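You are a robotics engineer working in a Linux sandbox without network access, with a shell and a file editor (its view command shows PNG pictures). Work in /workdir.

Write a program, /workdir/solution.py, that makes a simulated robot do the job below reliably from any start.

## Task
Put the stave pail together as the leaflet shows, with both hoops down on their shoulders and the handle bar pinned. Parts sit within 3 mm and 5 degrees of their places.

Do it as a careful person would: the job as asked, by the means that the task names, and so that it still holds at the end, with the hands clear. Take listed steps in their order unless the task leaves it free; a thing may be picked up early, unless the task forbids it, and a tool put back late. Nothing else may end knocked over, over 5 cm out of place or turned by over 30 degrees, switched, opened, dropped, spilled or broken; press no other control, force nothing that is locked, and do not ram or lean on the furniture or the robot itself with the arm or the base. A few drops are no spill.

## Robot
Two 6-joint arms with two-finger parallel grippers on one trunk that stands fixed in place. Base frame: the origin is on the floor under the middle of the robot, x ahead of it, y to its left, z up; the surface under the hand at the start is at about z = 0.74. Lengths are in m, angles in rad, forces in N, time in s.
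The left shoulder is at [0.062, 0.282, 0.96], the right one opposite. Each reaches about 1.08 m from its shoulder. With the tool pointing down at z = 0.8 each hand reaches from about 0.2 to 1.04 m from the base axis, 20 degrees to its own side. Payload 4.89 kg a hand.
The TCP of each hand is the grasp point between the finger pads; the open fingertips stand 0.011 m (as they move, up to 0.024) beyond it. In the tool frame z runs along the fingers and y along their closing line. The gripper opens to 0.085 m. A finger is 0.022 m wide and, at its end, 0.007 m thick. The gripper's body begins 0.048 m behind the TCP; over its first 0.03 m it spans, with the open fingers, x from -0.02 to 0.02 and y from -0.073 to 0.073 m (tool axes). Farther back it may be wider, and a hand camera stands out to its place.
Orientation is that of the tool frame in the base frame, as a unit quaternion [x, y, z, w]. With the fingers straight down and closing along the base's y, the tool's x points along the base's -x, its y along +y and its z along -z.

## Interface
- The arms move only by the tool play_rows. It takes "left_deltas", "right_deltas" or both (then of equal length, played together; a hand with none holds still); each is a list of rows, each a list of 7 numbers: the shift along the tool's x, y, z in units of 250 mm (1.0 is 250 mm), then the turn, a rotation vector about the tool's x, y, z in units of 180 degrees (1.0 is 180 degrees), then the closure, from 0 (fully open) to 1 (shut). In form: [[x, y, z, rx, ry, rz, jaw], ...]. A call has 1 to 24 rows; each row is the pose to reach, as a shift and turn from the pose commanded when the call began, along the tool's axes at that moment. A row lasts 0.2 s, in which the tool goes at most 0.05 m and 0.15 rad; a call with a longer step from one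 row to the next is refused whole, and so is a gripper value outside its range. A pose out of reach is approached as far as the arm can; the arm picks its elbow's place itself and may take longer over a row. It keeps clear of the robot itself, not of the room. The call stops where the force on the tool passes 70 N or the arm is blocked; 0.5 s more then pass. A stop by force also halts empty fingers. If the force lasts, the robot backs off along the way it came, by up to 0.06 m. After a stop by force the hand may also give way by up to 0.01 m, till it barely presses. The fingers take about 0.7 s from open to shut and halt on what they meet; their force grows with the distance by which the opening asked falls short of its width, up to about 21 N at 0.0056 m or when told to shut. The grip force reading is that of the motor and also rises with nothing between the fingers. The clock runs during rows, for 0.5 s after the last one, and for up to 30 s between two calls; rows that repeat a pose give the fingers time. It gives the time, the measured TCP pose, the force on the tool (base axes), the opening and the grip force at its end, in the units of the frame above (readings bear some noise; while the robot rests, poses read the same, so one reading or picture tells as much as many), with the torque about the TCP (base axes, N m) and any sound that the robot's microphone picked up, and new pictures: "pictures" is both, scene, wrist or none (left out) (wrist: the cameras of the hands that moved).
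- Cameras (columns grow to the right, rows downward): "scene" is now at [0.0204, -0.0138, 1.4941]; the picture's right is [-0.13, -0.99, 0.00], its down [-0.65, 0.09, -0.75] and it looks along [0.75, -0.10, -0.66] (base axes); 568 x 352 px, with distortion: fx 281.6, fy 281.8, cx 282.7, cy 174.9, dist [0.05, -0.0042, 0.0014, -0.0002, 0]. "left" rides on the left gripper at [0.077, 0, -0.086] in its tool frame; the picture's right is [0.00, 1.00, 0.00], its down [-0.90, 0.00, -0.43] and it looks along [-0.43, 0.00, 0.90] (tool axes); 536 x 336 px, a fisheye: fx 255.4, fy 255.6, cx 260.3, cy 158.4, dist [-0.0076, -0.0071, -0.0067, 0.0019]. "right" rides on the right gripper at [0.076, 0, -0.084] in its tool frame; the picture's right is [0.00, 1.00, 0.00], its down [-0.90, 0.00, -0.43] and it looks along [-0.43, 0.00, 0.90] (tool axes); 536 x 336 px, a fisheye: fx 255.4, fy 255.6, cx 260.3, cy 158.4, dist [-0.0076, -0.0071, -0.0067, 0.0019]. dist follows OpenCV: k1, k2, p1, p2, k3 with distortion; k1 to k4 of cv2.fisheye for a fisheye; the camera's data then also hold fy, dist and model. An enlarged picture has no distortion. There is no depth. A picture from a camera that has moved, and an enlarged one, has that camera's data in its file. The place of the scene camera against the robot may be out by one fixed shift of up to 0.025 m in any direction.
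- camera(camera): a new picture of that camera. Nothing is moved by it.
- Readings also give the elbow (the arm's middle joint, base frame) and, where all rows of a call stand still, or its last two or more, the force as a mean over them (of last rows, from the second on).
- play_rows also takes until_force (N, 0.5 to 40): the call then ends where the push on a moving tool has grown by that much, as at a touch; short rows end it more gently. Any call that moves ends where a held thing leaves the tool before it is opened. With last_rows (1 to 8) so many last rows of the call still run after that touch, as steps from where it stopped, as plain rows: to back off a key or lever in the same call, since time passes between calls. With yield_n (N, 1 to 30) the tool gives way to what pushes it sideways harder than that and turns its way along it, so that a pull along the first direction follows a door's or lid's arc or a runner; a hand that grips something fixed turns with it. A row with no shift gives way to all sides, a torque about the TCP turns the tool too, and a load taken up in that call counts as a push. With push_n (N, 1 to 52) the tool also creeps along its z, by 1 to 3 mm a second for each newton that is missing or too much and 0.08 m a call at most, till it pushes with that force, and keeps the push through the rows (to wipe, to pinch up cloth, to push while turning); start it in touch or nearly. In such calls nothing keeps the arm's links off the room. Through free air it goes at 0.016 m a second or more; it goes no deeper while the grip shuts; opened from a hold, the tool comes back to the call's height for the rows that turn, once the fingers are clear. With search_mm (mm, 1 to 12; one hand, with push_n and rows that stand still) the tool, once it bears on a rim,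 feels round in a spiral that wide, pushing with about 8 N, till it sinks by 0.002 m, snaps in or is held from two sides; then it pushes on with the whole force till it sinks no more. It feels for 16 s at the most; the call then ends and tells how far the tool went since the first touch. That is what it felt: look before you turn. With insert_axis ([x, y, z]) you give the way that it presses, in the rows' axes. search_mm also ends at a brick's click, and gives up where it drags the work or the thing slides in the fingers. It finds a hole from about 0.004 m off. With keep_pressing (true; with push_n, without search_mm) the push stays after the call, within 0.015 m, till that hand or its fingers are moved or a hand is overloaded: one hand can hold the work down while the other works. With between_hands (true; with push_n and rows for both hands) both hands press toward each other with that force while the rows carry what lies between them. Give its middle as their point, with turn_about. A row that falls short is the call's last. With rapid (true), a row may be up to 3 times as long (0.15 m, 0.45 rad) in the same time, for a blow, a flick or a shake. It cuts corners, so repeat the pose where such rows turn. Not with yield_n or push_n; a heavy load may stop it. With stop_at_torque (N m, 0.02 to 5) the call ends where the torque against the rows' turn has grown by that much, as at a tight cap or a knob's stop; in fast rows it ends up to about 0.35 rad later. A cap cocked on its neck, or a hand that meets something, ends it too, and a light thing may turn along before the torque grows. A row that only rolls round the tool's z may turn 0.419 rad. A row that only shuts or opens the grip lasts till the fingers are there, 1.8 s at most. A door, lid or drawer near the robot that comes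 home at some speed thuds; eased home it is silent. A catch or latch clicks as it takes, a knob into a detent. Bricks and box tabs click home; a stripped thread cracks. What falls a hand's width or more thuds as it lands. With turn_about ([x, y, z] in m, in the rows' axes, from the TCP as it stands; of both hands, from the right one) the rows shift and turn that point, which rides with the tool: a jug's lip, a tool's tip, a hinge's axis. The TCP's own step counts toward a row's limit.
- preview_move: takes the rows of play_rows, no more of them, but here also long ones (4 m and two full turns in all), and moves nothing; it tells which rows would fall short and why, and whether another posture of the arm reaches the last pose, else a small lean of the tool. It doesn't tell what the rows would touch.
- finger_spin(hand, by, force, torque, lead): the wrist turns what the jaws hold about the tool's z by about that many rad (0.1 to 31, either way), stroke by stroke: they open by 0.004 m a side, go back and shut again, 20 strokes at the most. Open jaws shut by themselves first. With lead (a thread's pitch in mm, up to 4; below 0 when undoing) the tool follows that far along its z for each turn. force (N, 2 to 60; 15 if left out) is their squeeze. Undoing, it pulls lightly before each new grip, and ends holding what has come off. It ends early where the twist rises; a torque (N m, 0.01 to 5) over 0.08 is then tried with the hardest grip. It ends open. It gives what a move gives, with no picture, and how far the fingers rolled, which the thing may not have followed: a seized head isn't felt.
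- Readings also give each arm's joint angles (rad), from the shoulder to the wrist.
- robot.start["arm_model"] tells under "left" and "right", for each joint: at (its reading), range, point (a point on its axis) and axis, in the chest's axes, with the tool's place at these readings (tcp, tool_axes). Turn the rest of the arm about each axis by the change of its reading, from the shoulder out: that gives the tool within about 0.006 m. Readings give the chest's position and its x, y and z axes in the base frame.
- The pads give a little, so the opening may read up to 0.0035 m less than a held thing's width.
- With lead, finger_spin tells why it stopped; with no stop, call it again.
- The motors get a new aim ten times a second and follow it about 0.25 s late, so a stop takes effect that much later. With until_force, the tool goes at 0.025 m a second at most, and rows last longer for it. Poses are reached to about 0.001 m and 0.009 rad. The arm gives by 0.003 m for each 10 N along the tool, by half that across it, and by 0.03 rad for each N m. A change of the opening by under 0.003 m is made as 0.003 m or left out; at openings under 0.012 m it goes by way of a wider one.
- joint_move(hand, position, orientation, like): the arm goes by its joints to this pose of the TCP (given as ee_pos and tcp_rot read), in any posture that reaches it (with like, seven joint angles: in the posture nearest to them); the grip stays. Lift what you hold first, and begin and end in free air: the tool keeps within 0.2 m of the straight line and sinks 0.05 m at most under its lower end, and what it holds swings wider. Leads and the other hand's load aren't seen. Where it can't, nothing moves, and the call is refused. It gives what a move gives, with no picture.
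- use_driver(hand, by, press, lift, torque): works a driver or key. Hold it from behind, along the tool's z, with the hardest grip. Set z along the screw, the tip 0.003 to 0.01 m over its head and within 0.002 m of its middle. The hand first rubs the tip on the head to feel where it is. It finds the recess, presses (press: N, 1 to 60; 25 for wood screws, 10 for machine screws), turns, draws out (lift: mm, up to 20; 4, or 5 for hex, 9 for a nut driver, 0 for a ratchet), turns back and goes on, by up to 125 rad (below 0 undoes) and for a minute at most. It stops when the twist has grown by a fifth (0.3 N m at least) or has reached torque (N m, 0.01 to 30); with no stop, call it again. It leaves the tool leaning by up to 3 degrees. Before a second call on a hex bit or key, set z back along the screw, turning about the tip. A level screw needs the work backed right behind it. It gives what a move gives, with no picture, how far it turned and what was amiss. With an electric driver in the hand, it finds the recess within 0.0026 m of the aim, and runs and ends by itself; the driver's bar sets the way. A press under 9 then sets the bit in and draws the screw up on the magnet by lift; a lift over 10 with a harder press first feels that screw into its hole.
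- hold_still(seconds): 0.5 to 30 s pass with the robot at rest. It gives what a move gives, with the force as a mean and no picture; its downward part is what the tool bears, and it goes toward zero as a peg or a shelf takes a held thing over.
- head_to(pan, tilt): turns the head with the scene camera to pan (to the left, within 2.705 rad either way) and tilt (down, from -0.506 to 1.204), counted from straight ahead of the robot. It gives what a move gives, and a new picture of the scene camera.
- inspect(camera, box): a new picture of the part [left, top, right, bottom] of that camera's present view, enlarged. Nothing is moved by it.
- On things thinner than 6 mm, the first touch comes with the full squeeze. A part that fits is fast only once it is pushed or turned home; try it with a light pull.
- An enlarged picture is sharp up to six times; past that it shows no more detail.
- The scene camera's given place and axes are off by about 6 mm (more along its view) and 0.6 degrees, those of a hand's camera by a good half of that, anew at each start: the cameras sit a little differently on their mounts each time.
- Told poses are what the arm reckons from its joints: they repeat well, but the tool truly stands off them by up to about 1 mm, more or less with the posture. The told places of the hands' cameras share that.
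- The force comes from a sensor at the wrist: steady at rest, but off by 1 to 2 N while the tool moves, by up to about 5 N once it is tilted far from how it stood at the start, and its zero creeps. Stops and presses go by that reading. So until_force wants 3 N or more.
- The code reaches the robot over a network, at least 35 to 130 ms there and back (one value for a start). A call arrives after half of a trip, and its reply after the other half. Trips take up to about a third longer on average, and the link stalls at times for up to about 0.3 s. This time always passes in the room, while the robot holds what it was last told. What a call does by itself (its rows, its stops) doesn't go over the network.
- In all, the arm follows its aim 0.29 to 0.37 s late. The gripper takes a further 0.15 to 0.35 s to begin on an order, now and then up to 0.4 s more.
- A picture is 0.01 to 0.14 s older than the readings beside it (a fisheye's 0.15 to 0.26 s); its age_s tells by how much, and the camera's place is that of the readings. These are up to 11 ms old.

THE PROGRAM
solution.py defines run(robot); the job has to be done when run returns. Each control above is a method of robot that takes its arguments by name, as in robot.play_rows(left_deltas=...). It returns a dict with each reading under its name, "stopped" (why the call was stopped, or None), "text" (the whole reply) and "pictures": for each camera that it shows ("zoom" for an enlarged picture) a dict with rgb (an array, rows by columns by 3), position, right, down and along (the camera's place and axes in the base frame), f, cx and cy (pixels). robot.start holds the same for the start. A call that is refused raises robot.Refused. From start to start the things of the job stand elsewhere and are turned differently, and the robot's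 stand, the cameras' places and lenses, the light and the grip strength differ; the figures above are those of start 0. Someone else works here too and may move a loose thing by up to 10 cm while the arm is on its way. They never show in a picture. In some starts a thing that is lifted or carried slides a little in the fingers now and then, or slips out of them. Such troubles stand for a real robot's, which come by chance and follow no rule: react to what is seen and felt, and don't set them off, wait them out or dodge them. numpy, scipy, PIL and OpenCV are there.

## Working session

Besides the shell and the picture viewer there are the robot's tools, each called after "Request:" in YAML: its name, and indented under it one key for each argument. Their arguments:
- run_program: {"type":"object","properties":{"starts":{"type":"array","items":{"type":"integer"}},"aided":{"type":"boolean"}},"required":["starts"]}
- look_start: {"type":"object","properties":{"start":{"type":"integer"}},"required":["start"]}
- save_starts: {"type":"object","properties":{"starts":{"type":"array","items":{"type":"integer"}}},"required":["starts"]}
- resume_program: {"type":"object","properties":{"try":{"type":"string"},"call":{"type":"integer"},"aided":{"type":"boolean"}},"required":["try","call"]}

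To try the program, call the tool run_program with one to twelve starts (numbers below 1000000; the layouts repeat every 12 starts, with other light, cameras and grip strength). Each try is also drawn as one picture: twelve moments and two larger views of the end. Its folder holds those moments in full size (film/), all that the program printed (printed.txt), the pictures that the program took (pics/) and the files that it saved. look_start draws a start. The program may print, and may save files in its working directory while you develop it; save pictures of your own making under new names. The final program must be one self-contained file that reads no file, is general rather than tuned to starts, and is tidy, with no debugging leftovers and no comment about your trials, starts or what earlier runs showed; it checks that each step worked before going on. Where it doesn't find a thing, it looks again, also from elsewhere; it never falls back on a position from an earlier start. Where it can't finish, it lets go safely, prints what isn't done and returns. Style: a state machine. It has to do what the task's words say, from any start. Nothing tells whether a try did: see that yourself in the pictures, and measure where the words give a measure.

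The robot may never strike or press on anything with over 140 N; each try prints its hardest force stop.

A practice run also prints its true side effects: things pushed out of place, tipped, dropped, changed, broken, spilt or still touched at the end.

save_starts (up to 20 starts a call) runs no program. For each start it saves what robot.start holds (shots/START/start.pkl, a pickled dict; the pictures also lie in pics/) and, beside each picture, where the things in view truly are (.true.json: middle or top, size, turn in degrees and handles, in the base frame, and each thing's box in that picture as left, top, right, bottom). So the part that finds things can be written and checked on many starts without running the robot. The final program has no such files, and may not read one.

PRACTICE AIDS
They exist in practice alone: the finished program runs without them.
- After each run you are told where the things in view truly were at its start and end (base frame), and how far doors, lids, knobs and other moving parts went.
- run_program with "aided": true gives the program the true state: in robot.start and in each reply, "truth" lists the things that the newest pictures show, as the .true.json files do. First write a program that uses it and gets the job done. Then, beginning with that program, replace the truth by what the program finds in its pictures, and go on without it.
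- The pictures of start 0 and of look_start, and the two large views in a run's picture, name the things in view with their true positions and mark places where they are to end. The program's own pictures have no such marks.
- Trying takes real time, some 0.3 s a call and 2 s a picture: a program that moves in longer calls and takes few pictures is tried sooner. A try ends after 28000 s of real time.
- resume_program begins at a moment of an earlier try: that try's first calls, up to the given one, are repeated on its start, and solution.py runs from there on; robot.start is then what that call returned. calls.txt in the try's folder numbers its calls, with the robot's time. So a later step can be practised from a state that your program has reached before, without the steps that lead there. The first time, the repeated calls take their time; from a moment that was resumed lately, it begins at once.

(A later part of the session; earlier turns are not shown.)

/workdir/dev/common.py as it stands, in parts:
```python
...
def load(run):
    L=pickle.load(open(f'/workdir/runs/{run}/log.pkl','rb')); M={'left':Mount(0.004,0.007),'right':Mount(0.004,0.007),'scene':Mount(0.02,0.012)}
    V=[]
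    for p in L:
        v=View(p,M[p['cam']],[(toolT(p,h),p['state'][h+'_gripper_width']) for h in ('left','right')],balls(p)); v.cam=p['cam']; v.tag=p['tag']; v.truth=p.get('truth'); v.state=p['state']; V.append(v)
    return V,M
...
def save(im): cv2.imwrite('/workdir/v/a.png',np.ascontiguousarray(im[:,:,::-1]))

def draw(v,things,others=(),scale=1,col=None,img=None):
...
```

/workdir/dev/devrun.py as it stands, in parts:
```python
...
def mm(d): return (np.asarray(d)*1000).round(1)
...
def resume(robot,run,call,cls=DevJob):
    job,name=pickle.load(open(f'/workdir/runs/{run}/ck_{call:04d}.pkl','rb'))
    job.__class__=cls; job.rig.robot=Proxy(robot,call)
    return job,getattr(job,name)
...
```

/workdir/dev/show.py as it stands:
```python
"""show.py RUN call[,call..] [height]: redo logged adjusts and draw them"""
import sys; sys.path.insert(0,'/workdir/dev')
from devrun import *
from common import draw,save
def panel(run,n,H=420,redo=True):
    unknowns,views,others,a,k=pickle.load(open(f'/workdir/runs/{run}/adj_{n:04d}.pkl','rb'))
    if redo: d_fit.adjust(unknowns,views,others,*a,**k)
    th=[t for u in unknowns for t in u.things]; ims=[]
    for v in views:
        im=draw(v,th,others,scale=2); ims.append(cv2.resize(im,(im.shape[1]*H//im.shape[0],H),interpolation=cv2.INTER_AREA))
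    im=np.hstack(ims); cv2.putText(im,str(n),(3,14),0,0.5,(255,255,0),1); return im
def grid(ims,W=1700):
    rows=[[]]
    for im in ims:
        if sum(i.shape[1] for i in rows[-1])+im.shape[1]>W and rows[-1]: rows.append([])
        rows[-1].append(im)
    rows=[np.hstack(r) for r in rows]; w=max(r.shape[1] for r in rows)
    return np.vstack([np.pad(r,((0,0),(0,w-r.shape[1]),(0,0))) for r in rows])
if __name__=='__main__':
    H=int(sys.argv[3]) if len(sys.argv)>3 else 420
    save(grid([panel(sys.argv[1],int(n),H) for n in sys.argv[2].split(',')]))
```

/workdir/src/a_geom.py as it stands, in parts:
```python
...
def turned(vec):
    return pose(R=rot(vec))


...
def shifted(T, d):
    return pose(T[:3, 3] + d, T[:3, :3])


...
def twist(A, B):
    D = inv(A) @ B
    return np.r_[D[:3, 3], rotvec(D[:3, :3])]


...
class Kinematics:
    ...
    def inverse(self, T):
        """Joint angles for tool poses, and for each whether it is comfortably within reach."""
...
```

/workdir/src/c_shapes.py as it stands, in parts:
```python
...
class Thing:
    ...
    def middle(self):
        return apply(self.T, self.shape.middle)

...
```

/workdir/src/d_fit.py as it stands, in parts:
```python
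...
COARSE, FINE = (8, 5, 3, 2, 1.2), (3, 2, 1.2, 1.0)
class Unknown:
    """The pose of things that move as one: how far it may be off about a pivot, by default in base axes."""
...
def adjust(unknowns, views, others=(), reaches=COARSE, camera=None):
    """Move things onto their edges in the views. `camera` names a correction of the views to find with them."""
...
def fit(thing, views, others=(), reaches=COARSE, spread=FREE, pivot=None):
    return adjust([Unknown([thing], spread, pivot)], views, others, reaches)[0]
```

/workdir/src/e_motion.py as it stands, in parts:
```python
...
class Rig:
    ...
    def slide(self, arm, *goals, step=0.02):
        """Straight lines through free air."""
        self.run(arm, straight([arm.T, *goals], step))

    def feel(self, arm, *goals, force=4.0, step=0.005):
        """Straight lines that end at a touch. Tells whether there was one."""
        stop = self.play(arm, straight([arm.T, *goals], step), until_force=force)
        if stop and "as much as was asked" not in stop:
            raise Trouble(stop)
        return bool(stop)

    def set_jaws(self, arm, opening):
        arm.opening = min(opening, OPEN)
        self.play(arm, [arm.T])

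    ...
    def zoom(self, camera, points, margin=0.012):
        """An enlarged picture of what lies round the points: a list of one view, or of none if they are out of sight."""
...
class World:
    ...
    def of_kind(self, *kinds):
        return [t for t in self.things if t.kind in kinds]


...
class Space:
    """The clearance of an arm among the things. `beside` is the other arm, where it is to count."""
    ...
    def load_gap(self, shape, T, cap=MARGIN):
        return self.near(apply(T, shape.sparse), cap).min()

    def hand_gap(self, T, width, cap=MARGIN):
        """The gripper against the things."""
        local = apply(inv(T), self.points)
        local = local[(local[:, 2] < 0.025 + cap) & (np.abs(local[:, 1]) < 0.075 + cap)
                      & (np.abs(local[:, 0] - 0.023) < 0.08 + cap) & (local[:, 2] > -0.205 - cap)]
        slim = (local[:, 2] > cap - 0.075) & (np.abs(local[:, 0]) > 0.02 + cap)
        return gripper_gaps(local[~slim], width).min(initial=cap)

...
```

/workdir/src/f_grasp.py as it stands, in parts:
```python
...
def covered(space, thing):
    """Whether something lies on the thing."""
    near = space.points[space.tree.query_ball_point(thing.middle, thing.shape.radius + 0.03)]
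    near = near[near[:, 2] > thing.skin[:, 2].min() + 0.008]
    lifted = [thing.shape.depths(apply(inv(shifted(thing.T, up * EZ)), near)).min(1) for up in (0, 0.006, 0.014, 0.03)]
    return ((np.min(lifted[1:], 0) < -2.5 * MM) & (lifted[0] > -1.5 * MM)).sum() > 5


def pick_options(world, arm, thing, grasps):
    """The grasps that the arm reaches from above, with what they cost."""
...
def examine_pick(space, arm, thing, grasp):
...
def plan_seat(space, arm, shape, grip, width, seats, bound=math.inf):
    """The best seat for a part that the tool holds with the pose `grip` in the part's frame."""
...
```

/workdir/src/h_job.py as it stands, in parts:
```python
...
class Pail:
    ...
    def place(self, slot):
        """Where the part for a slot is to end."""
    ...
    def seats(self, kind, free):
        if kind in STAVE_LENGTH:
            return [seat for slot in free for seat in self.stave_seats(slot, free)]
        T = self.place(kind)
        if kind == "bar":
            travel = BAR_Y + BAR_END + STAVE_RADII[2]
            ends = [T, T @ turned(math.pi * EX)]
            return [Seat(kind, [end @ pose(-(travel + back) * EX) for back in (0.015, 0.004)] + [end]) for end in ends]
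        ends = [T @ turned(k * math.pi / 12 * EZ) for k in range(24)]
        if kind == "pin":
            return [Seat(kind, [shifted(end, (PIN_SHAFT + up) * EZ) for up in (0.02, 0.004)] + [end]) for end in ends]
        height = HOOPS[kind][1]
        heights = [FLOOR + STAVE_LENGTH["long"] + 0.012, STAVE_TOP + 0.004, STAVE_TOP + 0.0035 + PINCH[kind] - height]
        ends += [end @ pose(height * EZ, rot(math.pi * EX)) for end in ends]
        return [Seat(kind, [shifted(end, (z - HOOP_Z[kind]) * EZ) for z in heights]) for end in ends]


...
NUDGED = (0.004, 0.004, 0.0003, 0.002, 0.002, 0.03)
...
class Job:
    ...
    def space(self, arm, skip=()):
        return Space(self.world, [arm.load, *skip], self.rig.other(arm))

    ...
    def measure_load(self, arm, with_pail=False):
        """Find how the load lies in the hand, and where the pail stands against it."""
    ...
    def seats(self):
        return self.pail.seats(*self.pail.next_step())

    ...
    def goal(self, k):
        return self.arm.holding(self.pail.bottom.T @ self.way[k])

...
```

Request:
resume_program:
  try: "015_start10"
  call: 324
  aided: true

```text
start 10: the program ran to its end; ended at 447 s after 13 calls; force stops 0; side effects: none; picture: runs/016_start10/film.png
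truly, at the start (base frame, m): pail bottom middle [0.689, 0.017, 0.754], turned -92.0 degrees; short stave middle [0.515, -0.171, 0.8], turned 173.0 degrees; short stave middle [0.846, -0.074, 0.8], turned 134.0 degrees; short stave middle [0.626, -0.144, 0.8], turned -139.0 degrees; long stave middle [0.891, -0.195, 0.755], turned -139.0 degrees; short stave middle [0.878, -0.003, 0.8], turned -44.0 degrees; short stave middle [0.831, -0.351, 0.8], turned -1.0 degrees; short stave middle [0.908, 0.351, 0.8], turned 24.0 degrees; short stave middle [0.858, 0.421, 0.8], turned 76.0 degrees; short stave middle [0.883, 0.294, 0.8], turned -20.0 degrees; long stave middle [0.874, 0.073, 0.829], turned 54.0 degrees; short stave middle [0.875, 0.186, 0.8], turned -102.0 degrees; short stave middle [0.813, 0.122, 0.8], turned 8.0 degrees; wide hoop middle [0.579, 0.304, 0.752], turned -4.0 degrees; narrow hoop middle [0.578, -0.296, 0.747], turned 176.0 degrees; handle bar middle [0.527, 0.04, 0.747], turned -112.0 degrees
truly, at the end (base frame, m): pail bottom middle [0.689, 0.017, 0.754], turned -92.0 degrees; short stave middle [0.727, 0.079, 0.814], turned 148.0 degrees; short stave middle [0.655, 0.08, 0.814], turned -151.0 degrees; short stave middle [0.753, 0.051, 0.814], turned 119.0 degrees; long stave middle [0.691, 0.089, 0.843], turned 179.0 degrees; short stave middle [0.618, 0.018, 0.814], turned -92.0 degrees; short stave middle [0.724, -0.046, 0.814], turned 29.0 degrees; short stave middle [0.75, -0.02, 0.814], turned 59.0 degrees; short stave middle [0.627, -0.018, 0.814], turned -62.0 degrees; short stave middle [0.653, -0.045, 0.814], turned -32.0 degrees; long stave middle [0.688, -0.056, 0.843], turned -2.0 degrees; short stave middle [0.628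, 0.054, 0.814], turned -121.0 degrees; short stave middle [0.761, 0.015, 0.814], turned 89.0 degrees; wide hoop middle [0.69, 0.017, 0.808], turned -3.0 degrees; narrow hoop middle [0.578, -0.296, 0.747], turned 176.0 degrees; handle bar middle [0.527, 0.04, 0.747], turned -112.0 degrees
start F [-0.4  0.7 -1.7] w 0.0031 [('long s', [0.691, 0.089, 0.843], 0), ('long s', [0.688, -0.056, 0.843], 0), ('wide h', [0.69, 0.016, 0.957], 0)]
g1 F [-0.8  0.  -0.9] w 0.0031 [('long s', [0.691, 0.089, 0.843], 0), ('long s', [0.688, -0.056, 0.843], 0), ('wide h', [0.69, 0.017, 0.89], 0)]
g2 F [-0.4  0.1 -0.5] w 0.0031 [('long s', [0.691, 0.089, 0.843], 0), ('long s', [0.688, -0.056, 0.843], 0), ('wide h', [0.689, 0.018, 0.876], 0)]
open F [0.3 0.1 0.5] w 0.012 [('long s', [0.691, 0.089, 0.843], 0), ('long s', [0.688, -0.056, 0.843], 0), ('wide h', [0.69, 0.017, 0.808], 0)]
back F [-0.3 -0.1 -0.3] w 0.012 [('long s', [0.691, 0.089, 0.843], 0), ('long s', [0.688, -0.056, 0.843], 0), ('wide h', [0.69, 0.017, 0.808], 0)]
```

View /workdir/v/a.png

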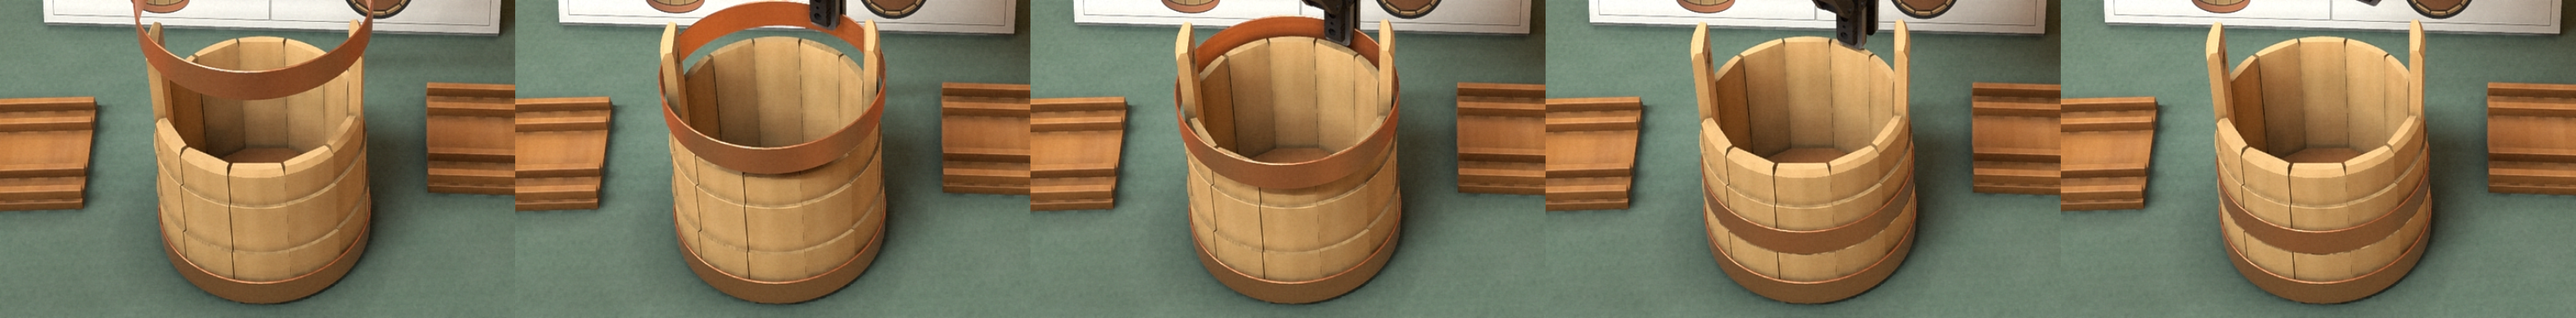

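```bash
cd /workdir; cat > solution.py <<'EOF'
import sys,json
sys.path.insert(0,'/workdir/dev')
from devrun import *
def run(robot):
    job,state=resume(robot,'015_start10',324)
    Q=json.load(open('/workdir/dev/queue.json')); P=Q.pop(0); json.dump(Q,open('/workdir/dev/queue.json','w'))
    s=job; arm=s.arm; rig=s.rig; R=rig.robot
    def snap(tag):
        v=rig.zoom('scene',s.pail.points)[0]; cv2.imwrite(tag+'.png',v.rgb[:,:,::-1])
        print(tag,[(t['name'][:4],t['centre'],t['tilt']) for t in R.truth if t['name'] in('long stave','wide hoop') or (t['tilt'] and 'stave' in t['name'])])
    rig.slide(arm, s.goal(0), step=0.01); rig.feel(arm, s.goal(1))
    s.measure_load(arm,True); rig.feel(arm,s.goal(1),shifted(s.goal(2),np.array(P['off'])*MM)); snap('g2')
    arm.load=None; rig.set_jaws(arm,P['open']*MM); print(P,R.last['text'][-300:] if P.get('text') else ''); snap('open')
EOF
cat > dev/queue.json <<'EOF'
[{"off":[0,0,0],"open":40,"text":1},{"off":[1.5,0,0],"open":40},{"off":[-1.5,0,0],"open":40},{"off":[0,1.5,0],"open":40},{"off":[0,-1.5,0],"open":40},{"off":[0,2.5,0],"open":40}]
EOF
```

```text
(no output)
```

Request:
resume_program:
  try: "015_start10"
  call: 324
  aided: true

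```text
start 10: the program ran to its end; ended at 445 s after 9 calls; force stops 0; side effects: none; picture: runs/017_start10/film.png
truly, at the start (base frame, m): pail bottom middle [0.689, 0.017, 0.754], turned -92.0 degrees; short stave middle [0.515, -0.171, 0.8], turned 173.0 degrees; short stave middle [0.846, -0.074, 0.8], turned 134.0 degrees; short stave middle [0.626, -0.144, 0.8], turned -139.0 degrees; long stave middle [0.891, -0.195, 0.755], turned -139.0 degrees; short stave middle [0.878, -0.003, 0.8], turned -44.0 degrees; short stave middle [0.831, -0.351, 0.8], turned -1.0 degrees; short stave middle [0.908, 0.351, 0.8], turned 24.0 degrees; short stave middle [0.858, 0.421, 0.8], turned 76.0 degrees; short stave middle [0.883, 0.294, 0.8], turned -20.0 degrees; long stave middle [0.874, 0.073, 0.829], turned 54.0 degrees; short stave middle [0.875, 0.186, 0.8], turned -102.0 degrees; short stave middle [0.813, 0.122, 0.8], turned 8.0 degrees; wide hoop middle [0.579, 0.304, 0.752], turned -4.0 degrees; narrow hoop middle [0.578, -0.296, 0.747], turned 176.0 degrees; handle bar middle [0.527, 0.04, 0.747], turned -112.0 degrees
truly, at the end (base frame, m): pail bottom middle [0.689, 0.017, 0.754], turned -92.0 degrees; short stave middle [0.727, 0.078, 0.814], turned 149.0 degrees; short stave middle [0.655, 0.08, 0.814], turned -152.0 degrees; short stave middle [0.753, 0.051, 0.814], turned 119.0 degrees; long stave middle [0.691, 0.089, 0.843], turned 179.0 degrees; short stave middle [0.618, 0.018, 0.814], turned -92.0 degrees; short stave middle [0.723, -0.046, 0.814], turned 28.0 degrees; short stave middle [0.75, -0.021, 0.814], turned 58.0 degrees; short stave middle [0.627, -0.018, 0.814], turned -62.0 degrees; short stave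 middle [0.653, -0.045, 0.814], turned -31.0 degrees; long stave middle [0.688, -0.055, 0.843], turned -2.0 degrees; short stave middle [0.628, 0.054, 0.814], turned -122.0 degrees; short stave middle [0.761, 0.015, 0.814], turned 89.0 degrees; wide hoop middle [0.69, 0.016, 0.808], turned -4.0 degrees; narrow hoop middle [0.578, -0.296, 0.747], turned 176.0 degrees; handle bar middle [0.527, 0.04, 0.747], turned -112.0 degrees
g2 [('long', [0.691, 0.089, 0.843], 0), ('long', [0.688, -0.056, 0.843], 0), ('wide', [0.689, 0.018, 0.876], 0)]
{'off': [0, 0, 0], 'open': 40, 'text': 1} joint angles: [0.344, 0.831, 0.0, 1.011, 1.834, 1.555, -0.689]
right_elbow: [0.3531, -0.3069, 1.247]
right joints allow a turn about the tool's z of: [3.665, -2.269]
chest position: [0.0001, 0.0001, 0.96]
chest axes: [[1.0, 0.0, 0.0], [0.0, 1.0, 0.0], [0.0, 0.0, 1.0]]
head pan, tilt: [-0.033, 0.806]
open [('long', [0.691, 0.089, 0.843], 0), ('long', [0.688, -0.055, 0.843], 0), ('wide', [0.69, 0.016, 0.808], 0)]
```

Request:
resume_program:
  try: "015_start10"
  call: 324
  aided: true

```text
start 10: the program ran to its end; ended at 445 s after 9 calls; force stops 0; side effects: none; picture: runs/018_start10/film.png
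truly, at the start (base frame, m): pail bottom middle [0.689, 0.017, 0.754], turned -92.0 degrees; short stave middle [0.515, -0.171, 0.8], turned 173.0 degrees; short stave middle [0.846, -0.074, 0.8], turned 134.0 degrees; short stave middle [0.626, -0.144, 0.8], turned -139.0 degrees; long stave middle [0.891, -0.195, 0.755], turned -139.0 degrees; short stave middle [0.878, -0.003, 0.8], turned -44.0 degrees; short stave middle [0.831, -0.351, 0.8], turned -1.0 degrees; short stave middle [0.908, 0.351, 0.8], turned 24.0 degrees; short stave middle [0.858, 0.421, 0.8], turned 76.0 degrees; short stave middle [0.883, 0.294, 0.8], turned -20.0 degrees; long stave middle [0.874, 0.073, 0.829], turned 54.0 degrees; short stave middle [0.875, 0.186, 0.8], turned -102.0 degrees; short stave middle [0.813, 0.122, 0.8], turned 8.0 degrees; wide hoop middle [0.579, 0.304, 0.752], turned -4.0 degrees; narrow hoop middle [0.578, -0.296, 0.747], turned 176.0 degrees; handle bar middle [0.527, 0.04, 0.747], turned -112.0 degrees
truly, at the end (base frame, m): pail bottom middle [0.689, 0.017, 0.754], turned -92.0 degrees; short stave middle [0.727, 0.078, 0.814], turned 148.0 degrees; short stave middle [0.654, 0.08, 0.814], turned -151.0 degrees; short stave middle [0.752, 0.051, 0.814], turned 118.0 degrees; long stave middle [0.69, 0.089, 0.843], turned 178.0 degrees; short stave middle [0.618, 0.018, 0.814], turned -91.0 degrees; short stave middle [0.725, -0.046, 0.814], turned 29.0 degrees; short stave middle [0.751, -0.02, 0.814], turned 59.0 degrees; short stave middle [0.626, -0.018, 0.814], turned -61.0 degrees; short stave middle [0.652, -0.045, 0.814], turned -31.0 degrees; long stave middle [0.688, -0.055, 0.843], turned -1.0 degrees; short stave middle [0.628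, 0.055, 0.814], turned -122.0 degrees; short stave middle [0.761, 0.015, 0.814], turned 88.0 degrees; wide hoop middle [0.688, 0.017, 0.808], turned -2.0 degrees; narrow hoop middle [0.578, -0.296, 0.747], turned 176.0 degrees; handle bar middle [0.527, 0.04, 0.747], turned -112.0 degrees
g2 [('long', [0.691, 0.089, 0.843], 0), ('long', [0.688, -0.056, 0.843], 0), ('wide', [0.691, 0.018, 0.876], 0)]
{'off': [1.5, 0, 0], 'open': 40} 
open [('long', [0.69, 0.089, 0.843], 0), ('long', [0.688, -0.055, 0.843], 0), ('wide', [0.688, 0.017, 0.808], 0)]
```

Request:
resume_program:
  try: "015_start10"
  call: 324
  aided: true

```text
start 10: the program ran to its end; ended at 445 s after 9 calls; force stops 0; side effects: none; picture: runs/019_start10/film.png
truly, at the start (base frame, m): pail bottom middle [0.689, 0.017, 0.754], turned -92.0 degrees; short stave middle [0.515, -0.171, 0.8], turned 173.0 degrees; short stave middle [0.846, -0.074, 0.8], turned 134.0 degrees; short stave middle [0.626, -0.144, 0.8], turned -139.0 degrees; long stave middle [0.891, -0.195, 0.755], turned -139.0 degrees; short stave middle [0.878, -0.003, 0.8], turned -44.0 degrees; short stave middle [0.831, -0.351, 0.8], turned -1.0 degrees; short stave middle [0.908, 0.351, 0.8], turned 24.0 degrees; short stave middle [0.858, 0.421, 0.8], turned 76.0 degrees; short stave middle [0.883, 0.294, 0.8], turned -20.0 degrees; long stave middle [0.874, 0.073, 0.829], turned 54.0 degrees; short stave middle [0.875, 0.186, 0.8], turned -102.0 degrees; short stave middle [0.813, 0.122, 0.8], turned 8.0 degrees; wide hoop middle [0.579, 0.304, 0.752], turned -4.0 degrees; narrow hoop middle [0.578, -0.296, 0.747], turned 176.0 degrees; handle bar middle [0.527, 0.04, 0.747], turned -112.0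 degrees
truly, at the end (base frame, m): pail bottom middle [0.689, 0.017, 0.754], turned -92.0 degrees; short stave middle [0.726, 0.078, 0.814], turned 147.0 degrees; short stave middle [0.655, 0.08, 0.814], turned -152.0 degrees; short stave middle [0.752, 0.052, 0.814], turned 118.0 degrees; long stave middle [0.691, 0.089, 0.843], turned 179.0 degrees; short stave middle [0.618, 0.018, 0.814], turned -92.0 degrees; short stave middle [0.725, -0.046, 0.814], turned 29.0 degrees; short stave middle [0.751, -0.02, 0.814], turned 59.0 degrees; short stave middle [0.626, -0.018, 0.814], turned -62.0 degrees; short stave middle [0.652, -0.045, 0.814], turned -31.0 degrees; long stave middle [0.689, -0.055, 0.843], turned -1.0 degrees; short stave middle [0.628, 0.054, 0.814], turned -122.0 degrees; short stave middle [0.761, 0.016, 0.814], turned 89.0 degrees; wide hoop middle [0.69, 0.017, 0.808], turned -2.0 degrees; narrow hoop middle [0.578, -0.296, 0.747], turned 176.0 degrees; handle bar middle [0.527, 0.04, 0.747], turned -112.0 degrees
g2 [('long', [0.691, 0.089, 0.843], 0), ('long', [0.688, -0.056, 0.843], 0), ('wide', [0.688, 0.018, 0.876], 0)]
{'off': [-1.5, 0, 0], 'open': 40} 
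open [('long', [0.691, 0.089, 0.843], 0), ('long', [0.689, -0.055, 0.843], 0), ('wide', [0.69, 0.017, 0.808], 0)]
```

Request:
resume_program:
  try: "015_start10"
  call: 324
  aided: true

```text
start 10: the program ran to its end; ended at 445 s after 9 calls; force stops 0; side effects: none; picture: runs/020_start10/film.png
truly, at the start (base frame, m): pail bottom middle [0.689, 0.017, 0.754], turned -92.0 degrees; short stave middle [0.515, -0.171, 0.8], turned 173.0 degrees; short stave middle [0.846, -0.074, 0.8], turned 134.0 degrees; short stave middle [0.626, -0.144, 0.8], turned -139.0 degrees; long stave middle [0.891, -0.195, 0.755], turned -139.0 degrees; short stave middle [0.878, -0.003, 0.8], turned -44.0 degrees; short stave middle [0.831, -0.351, 0.8], turned -1.0 degrees; short stave middle [0.908, 0.351, 0.8], turned 24.0 degrees; short stave middle [0.858, 0.421, 0.8], turned 76.0 degrees; short stave middle [0.883, 0.294, 0.8], turned -20.0 degrees; long stave middle [0.874, 0.073, 0.829], turned 54.0 degrees; short stave middle [0.875, 0.186, 0.8], turned -102.0 degrees; short stave middle [0.813, 0.122, 0.8], turned 8.0 degrees; wide hoop middle [0.579, 0.304, 0.752], turned -4.0 degrees; narrow hoop middle [0.578, -0.296, 0.747], turned 176.0 degrees; handle bar middle [0.527, 0.04, 0.747], turned -112.0 degrees
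truly, at the end (base frame, m): pail bottom middle [0.689, 0.017, 0.754], turned -92.0 degrees; short stave middle [0.727, 0.078, 0.814], turned 148.0 degrees; short stave middle [0.655, 0.08, 0.814], turned -151.0 degrees; short stave middle [0.753, 0.051, 0.814], turned 118.0 degrees; long stave middle [0.691, 0.088, 0.843], turned 178.0 degrees; short stave middle [0.618, 0.019, 0.814], turned -91.0 degrees; short stave middle [0.724, -0.046, 0.814], turned 28.0 degrees; short stave middle [0.751, -0.02, 0.814], turned 58.0 degrees; short stave middle [0.626, -0.017, 0.814], turned -61.0 degrees; short stave middle [0.652, -0.044, 0.814], turned -31.0 degrees; long stave middle [0.688, -0.055, 0.843], turned -1.0 degrees; short stave middle [0.628, 0.054, 0.814], turned -121.0 degrees; short stave middle [0.761, 0.015, 0.814], turned 88.0 degrees; wide hoop middle [0.69, 0.017, 0.808], turned -2.0 degrees; narrow hoop middle [0.578, -0.296, 0.747], turned 176.0 degrees; handle bar middle [0.527, 0.04, 0.747], turned -112.0 degrees
g2 [('long', [0.691, 0.089, 0.843], 0), ('long', [0.688, -0.056, 0.843], 0), ('wide', [0.69, 0.018, 0.876], 0)]
{'off': [0, 1.5, 0], 'open': 40} 
open [('long', [0.691, 0.088, 0.843], 0), ('long', [0.688, -0.055, 0.843], 0), ('wide', [0.69, 0.017, 0.808], 0)]
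```

Request:
resume_program:
  try: "015_start10"
  call: 324
  aided: true

```text
start 10: the program ran to its end; ended at 445 s after 9 calls; force stops 0; side effects: none; picture: runs/021_start10/film.png
truly, at the start (base frame, m): pail bottom middle [0.689, 0.017, 0.754], turned -92.0 degrees; short stave middle [0.515, -0.171, 0.8], turned 173.0 degrees; short stave middle [0.846, -0.074, 0.8], turned 134.0 degrees; short stave middle [0.626, -0.144, 0.8], turned -139.0 degrees; long stave middle [0.891, -0.195, 0.755], turned -139.0 degrees; short stave middle [0.878, -0.003, 0.8], turned -44.0 degrees; short stave middle [0.831, -0.351, 0.8], turned -1.0 degrees; short stave middle [0.908, 0.351, 0.8], turned 24.0 degrees; short stave middle [0.858, 0.421, 0.8], turned 76.0 degrees; short stave middle [0.883, 0.294, 0.8], turned -20.0 degrees; long stave middle [0.874, 0.073, 0.829], turned 54.0 degrees; short stave middle [0.875, 0.186, 0.8], turned -102.0 degrees; short stave middle [0.813, 0.122, 0.8], turned 8.0 degrees; wide hoop middle [0.579, 0.304, 0.752], turned -4.0 degrees; narrow hoop middle [0.578, -0.296, 0.747], turned 176.0 degrees; handle bar middle [0.527, 0.04, 0.747], turned -112.0 degrees
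truly, at the end (base frame, m): pail bottom middle [0.689, 0.017, 0.754], turned -92.0 degrees; short stave middle [0.728, 0.078, 0.814], turned 149.0 degrees; short stave middle [0.656, 0.08, 0.814], turned -152.0 degrees; short stave middle [0.753, 0.051, 0.814], turned 119.0 degrees; long stave middle [0.691, 0.088, 0.843], turned 178.0 degrees; short stave middle [0.618, 0.018, 0.814], turned -92.0 degrees; short stave middle [0.724, -0.046, 0.814], turned 28.0 degrees; short stave middle [0.75, -0.02, 0.814], turned 58.0 degrees; short stave middle [0.627, -0.018, 0.814], turned -61.0 degrees; short stave middle [0.652, -0.044, 0.814], turned -31.0 degrees; long stave middle [0.688, -0.054, 0.843], turned -2.0 degrees; short stave middle [0.629, 0.055, 0.814], turned -121.0 degrees; short stave middle [0.761, 0.015, 0.814], turned 88.0 degrees; wide hoop middle [0.689, 0.018, 0.808], turned -4.0 degrees; narrow hoop middle [0.578, -0.296, 0.747], turned 176.0 degrees; handle bar middle [0.527, 0.04, 0.747], turned -112.0 degrees
g2 [('long', [0.691, 0.089, 0.843], 0), ('long', [0.688, -0.056, 0.843], 0), ('wide', [0.689, 0.016, 0.876], 0)]
{'off': [0, -1.5, 0], 'open': 40} 
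open [('long', [0.691, 0.088, 0.843], 0), ('long', [0.688, -0.054, 0.843], 0), ('wide', [0.689, 0.018, 0.808], 0)]
```

```bash
cd /workdir
cat > dev/t4.py <<'EOF'
from devrun import *
job,name=pickle.load(open('/workdir/runs/015_start10/ck_0363.pkl','rb'))
bar=job.world.of_kind('bar')[0]; print(bar.T); space=Space(job.world,[bar]); seats=job.seats()
print(covered(space,bar))
for arm in job.rig.arms:
    o=pick_options(job.world,arm,bar,[g for g in GRASPS['bar'] if g.final])
    for c,g in o:
        p=examine_pick(space,arm,bar,g); s=plan_seat(space,arm,bar.shape,g.T,g.width,seats)
        print(arm.side,round(c,2),g.T[:3,2].round(2),p and p.cost,s and s.cost,[ (space.load_gap(bar.shape,se.way[0]).round(4),arm.kin.inverse(se.way@g.T)[1],[round(space.hand_gap(T,g.width),4) for T in se.way@g.T]) for se in seats if (se.way[0]@g.T)[2,2]<0])
print(seats[0].way[:,:3,3])
EOF
cd dev; python t4.py
```

```text
[[-0.373   0.9278 -0.0009  0.5275]
 [-0.9278 -0.373  -0.0007  0.0404]
 [-0.001   0.0006  1.      0.747 ]
 [ 0.      0.      0.      1.    ]]
False
left 0.07 [ 0.  0. -1.] 0.0 None [(np.float64(0.0026), array([ True,  True,  True]), [np.float64(0.025), np.float64(0.025), np.float64(0.0035)])]
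left 0.06 [ 0.  0. -1.] 0.0 None [(np.float64(0.0026), array([ True,  True,  True]), [np.float64(0.025), np.float64(0.025), np.float64(0.0035)])]
left 0.53 [ 0.34  0.   -0.94] 0.0 None [(np.float64(0.0026), array([ True,  True,  True]), [np.float64(0.025), np.float64(0.025), np.float64(0.0035)])]
left 0.51 [ 0.34  0.   -0.94] 0.0 None [(np.float64(0.0026), array([ True,  True,  True]), [np.float64(0.025), np.float64(0.025), np.float64(0.0035)])]
left 0.52 [-0.34  0.   -0.94] 0.0 None [(np.float64(0.0026), array([ True,  True,  True]), [np.float64(0.025), np.float64(0.025), np.float64(-0.003)])]
left 0.52 [-0.34  0.   -0.94] 0.0 None [(np.float64(0.0026), array([ True,  True,  True]), [np.float64(0.025), np.float64(0.025), np.float64(-0.003)])]
left 2.03 [ 0.64  0.   -0.77] 0.0 None [(np.float64(0.0026), array([ True,  True,  True]), [np.float64(0.025), np.float64(0.025), np.float64(0.0035)])]
left 2.0 [ 0.64  0.   -0.77] 0.0 None [(np.float64(0.0026), array([ True,  True,  True]), [np.float64(0.025), np.float64(0.025), np.float64(0.0035)])]
left 2.05 [-0.64  0.   -0.77] 0.0 None [(np.float64(0.0026), array([ True,  True,  True]), [np.float64(0.025), np.float64(0.025), np.float64(-0.0035)])]
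left 2.07 [-0.64  0.   -0.77] 0.0 None [(np.float64(0.0026), array([ True,  True,  True]), [np.float64(0.025), np.float64(0.0243), np.float64(-0.0035)])]
right 0.1 [ 0.  0. -1.] 0.0 None [(np.float64(0.0026), array([False, False,  True]), [np.float64(0.025), np.float64(0.025), np.float64(0.0035)])]
right 0.02 [ 0.  0. -1.] 0.0 None [(np.float64(0.0026), array([False, False,  True]), [np.float64(0.025), np.float64(0.025), np.float64(0.0035)])]
right 0.56 [ 0.34  0.   -0.94] None None [(np.float64(0.0026), array([False, False,  True]), [np.float64(0.025), np.float64(0.025), np.float64(0.0035)])]
right 0.47 [ 0.34  0.   -0.94] None None [(np.float64(0.0026), array([False, False,  True]), [np.float64(0.025), np.float64(0.025), np.float64(0.0035)])]
right 0.56 [-0.34  0.   -0.94] 0.0 None [(np.float64(0.0026), array([ True,  True,  True]), [np.float64(0.025), np.float64(0.025), np.float64(-0.003)])]
right 0.48 [-0.34  0.   -0.94] 0.0 None [(np.float64(0.0026), array([ True,  True,  True]), [np.float64(0.025), np.float64(0.025), np.float64(-0.003)])]
right 1.92 [-0.64  0.   -0.77] 0.0 None [(np.float64(0.0026), array([ True,  True,  True]), [np.float64(0.025), np.float64(0.025), np.float64(-0.0035)])]
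right 1.84 [-0.64  0.   -0.77] 0.0 None [(np.float64(0.0026), array([ True,  True,  True]), [np.float64(0.025), np.float64(0.0243), np.float64(-0.0035)])]
[[0.6929 0.1917 0.9099]
 [0.6927 0.1807 0.9099]
 [0.6906 0.0112 0.91  ]]
```

```bash
cd /workdir; sed -i 's/travel = BAR_Y + BAR_END + STAVE_RADII\[2\]/travel = BAR_END - BAR_Y + STAVE_RADII[2]/' src/h_job.py
cat > dev/t5.py <<'EOF'
from devrun import *
from common import draw,save
from show import grid
job,name=pickle.load(open('/workdir/runs/015_start10/ck_0363.pkl','rb'))
_,views,_,_,_=pickle.load(open('/workdir/runs/015_start10/adj_0363.pkl','rb'))
pail=job.pail; W=job.world.things
LEANING=(0.001,0.0005,0.0003,0.04,0.012,0.02)
t0=time.time()
staves={k:v for k,v in pail.parts.items() if v.kind in STAVE_LENGTH}
adjust([Unknown(pail.members,NUDGED)],views,W,FINE,'jitter')
for slot,st in staves.items():
    res=[]
    for lean in (0,0.03,0.06,-0.02):
        st.T=pail.place(slot)@turned(lean*EX)
        sc=fit(st,views,W,(3,2,1.2,1),LEANING,st.T); res.append((sc,st.T))
    st.T=max(res,key=lambda r:r[0])[1]; print(slot,np.round([r[0] for r in res],2),mm(twist(pail.place(slot),st.T)),st.middle.round(4),round(st.visible))
print(time.time()-t0)
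adjust([Unknown([st],LEANING,st.T) for st in staves.values()]+[Unknown([pail.bottom],NUDGED)]+[Unknown([pail.parts[k]],(0.001,0.001,0.002,0.02,0.02,0.001)) for k in HOOPS],views,W,(2,1.2,1,1),'jitter')
for slot,st in pail.parts.items(): print(slot,round(st.score,2),mm(twist(pail.place(slot),st.T)),st.middle.round(4))
print(time.time()-t0,pail.bottom.middle)
save(grid([cv2.resize(im,(im.shape[1]*560//im.shape[0],560),interpolation=cv2.INTER_AREA) for im in [draw(v,pail.members,W,2) for v in views]],2200))
EOF
cd dev; python t5.py
```

```text
6 [0.24 0.35 0.65 0.24] [ 0.2 -0.1 -0.  51.2  6.1 -3.2] [ 0.6887 -0.0504  0.8423] 213
0 [0.35 0.38 0.61 0.21] [-0.1  0.1  0.2 51.6 -1.4 -8. ] [0.6911 0.0852 0.8424] 246
11 [0.52 0.53 0.29 0.48] [-0.1  0.1  0.   7.8 -2.2  8.4] [0.7269 0.0793 0.8129] 78
7 [0.6  0.61 0.18 0.38] [-0.4 -0.2  0.1  7.1 -2.   6. ] [ 0.7259 -0.0451  0.813 ] 58
9 [0.64 0.64 0.24 0.64] [ 0.2 -0.  -0.   7.8  2.9 -1.4] [0.7623 0.016  0.8128] 29
8 [0.39 0.14 0.19 0.28] [ 0.2  0.  -0.1  7.1  2.6 -3. ] [ 0.752  -0.0198  0.8128] 71
10 [0.61 0.61 0.28 0.61] [  0.7   0.1  -0.1   5.8   2.2 -10.3] [0.7538 0.0517 0.8127] 63
5 [0.62 0.3  0.19 0.59] [ 0.2  0.1 -0.   1.1  4.9  1.6] [ 0.653  -0.0447  0.8131] 94
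1 [0.72 0.71 0.31 0.72] [-0.1 -0.2  0.3 -1.5 -5.4  1.5] [0.6546 0.0802 0.8132] 125
4 [0.49 0.32 0.14 0.47] [  0.3   0.3  -0.   -2.8   3.8 -11.3] [ 0.6265 -0.0178  0.8131] 109
2 [0.64 0.58 0.17 0.64] [-0.6 -0.1  0.3 -5.4 -4.2  6.6] [0.6275 0.0537 0.8133] 139
3 [0.63 0.64 0.14 0.59] [-0.1 -0.1  0.1  0.5 -1.3  2.3] [0.6181 0.0181 0.8133] 130
0.8609046936035156
6 0.67 [ 0.3  0.1  0.1 49.9  6.2 -7. ] [ 0.6887 -0.0505  0.8422]
0 0.69 [  0.5   0.    0.5  54.3  -7.1 -11.3] [0.6915 0.0851 0.8425]
11 0.53 [-0.1 -0.1  0.2  7.5 -1.7 19.9] [0.727  0.0794 0.8129]
7 0.67 [-0.4 -0.2  0.3  4.9 -1.5 11.1] [ 0.7261 -0.045   0.813 ]
9 0.61 [ 0.4 -0.2  0.1  8.7  4.3  1.3] [0.7622 0.0159 0.8127]
8 0.39 [ 0.4  0.   0.   7.5  2.9 -4.5] [ 0.752  -0.0199  0.8127]
10 0.62 [  1.   -0.1   0.1   7.9   0.8 -12.6] [0.7538 0.0516 0.8127]
5 0.61 [ 0.1  0.4  0.2 -0.6  7.4  2.7] [ 0.6527 -0.0448  0.8131]
1 0.76 [-0.4 -0.4  0.6 -1.8 -6.2 -0.1] [0.6547 0.0801 0.8133]
4 0.5 [  0.2   0.7   0.1  -1.5   3.8 -15.2] [ 0.6264 -0.0177  0.8131]
2 0.64 [-1.1 -0.1  0.5 -4.4 -4.4 14.2] [0.6274 0.0534 0.8134]
3 0.69 [-0.5 -0.1  0.3 -1.  -2.7  3.3] [0.6181 0.0179 0.8132]
wide 0.55 [  0.6  -1.4   2.9 -38.8 -50.9  -5.4] [0.6904 0.0166 0.8096]
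narrow 0.6 [ -1.   -0.1   3.  -14.1 -15.3  -2.4] [0.6895 0.0175 0.8513]
1.0436854362487793 [0.6903 0.0175 0.7527]
```

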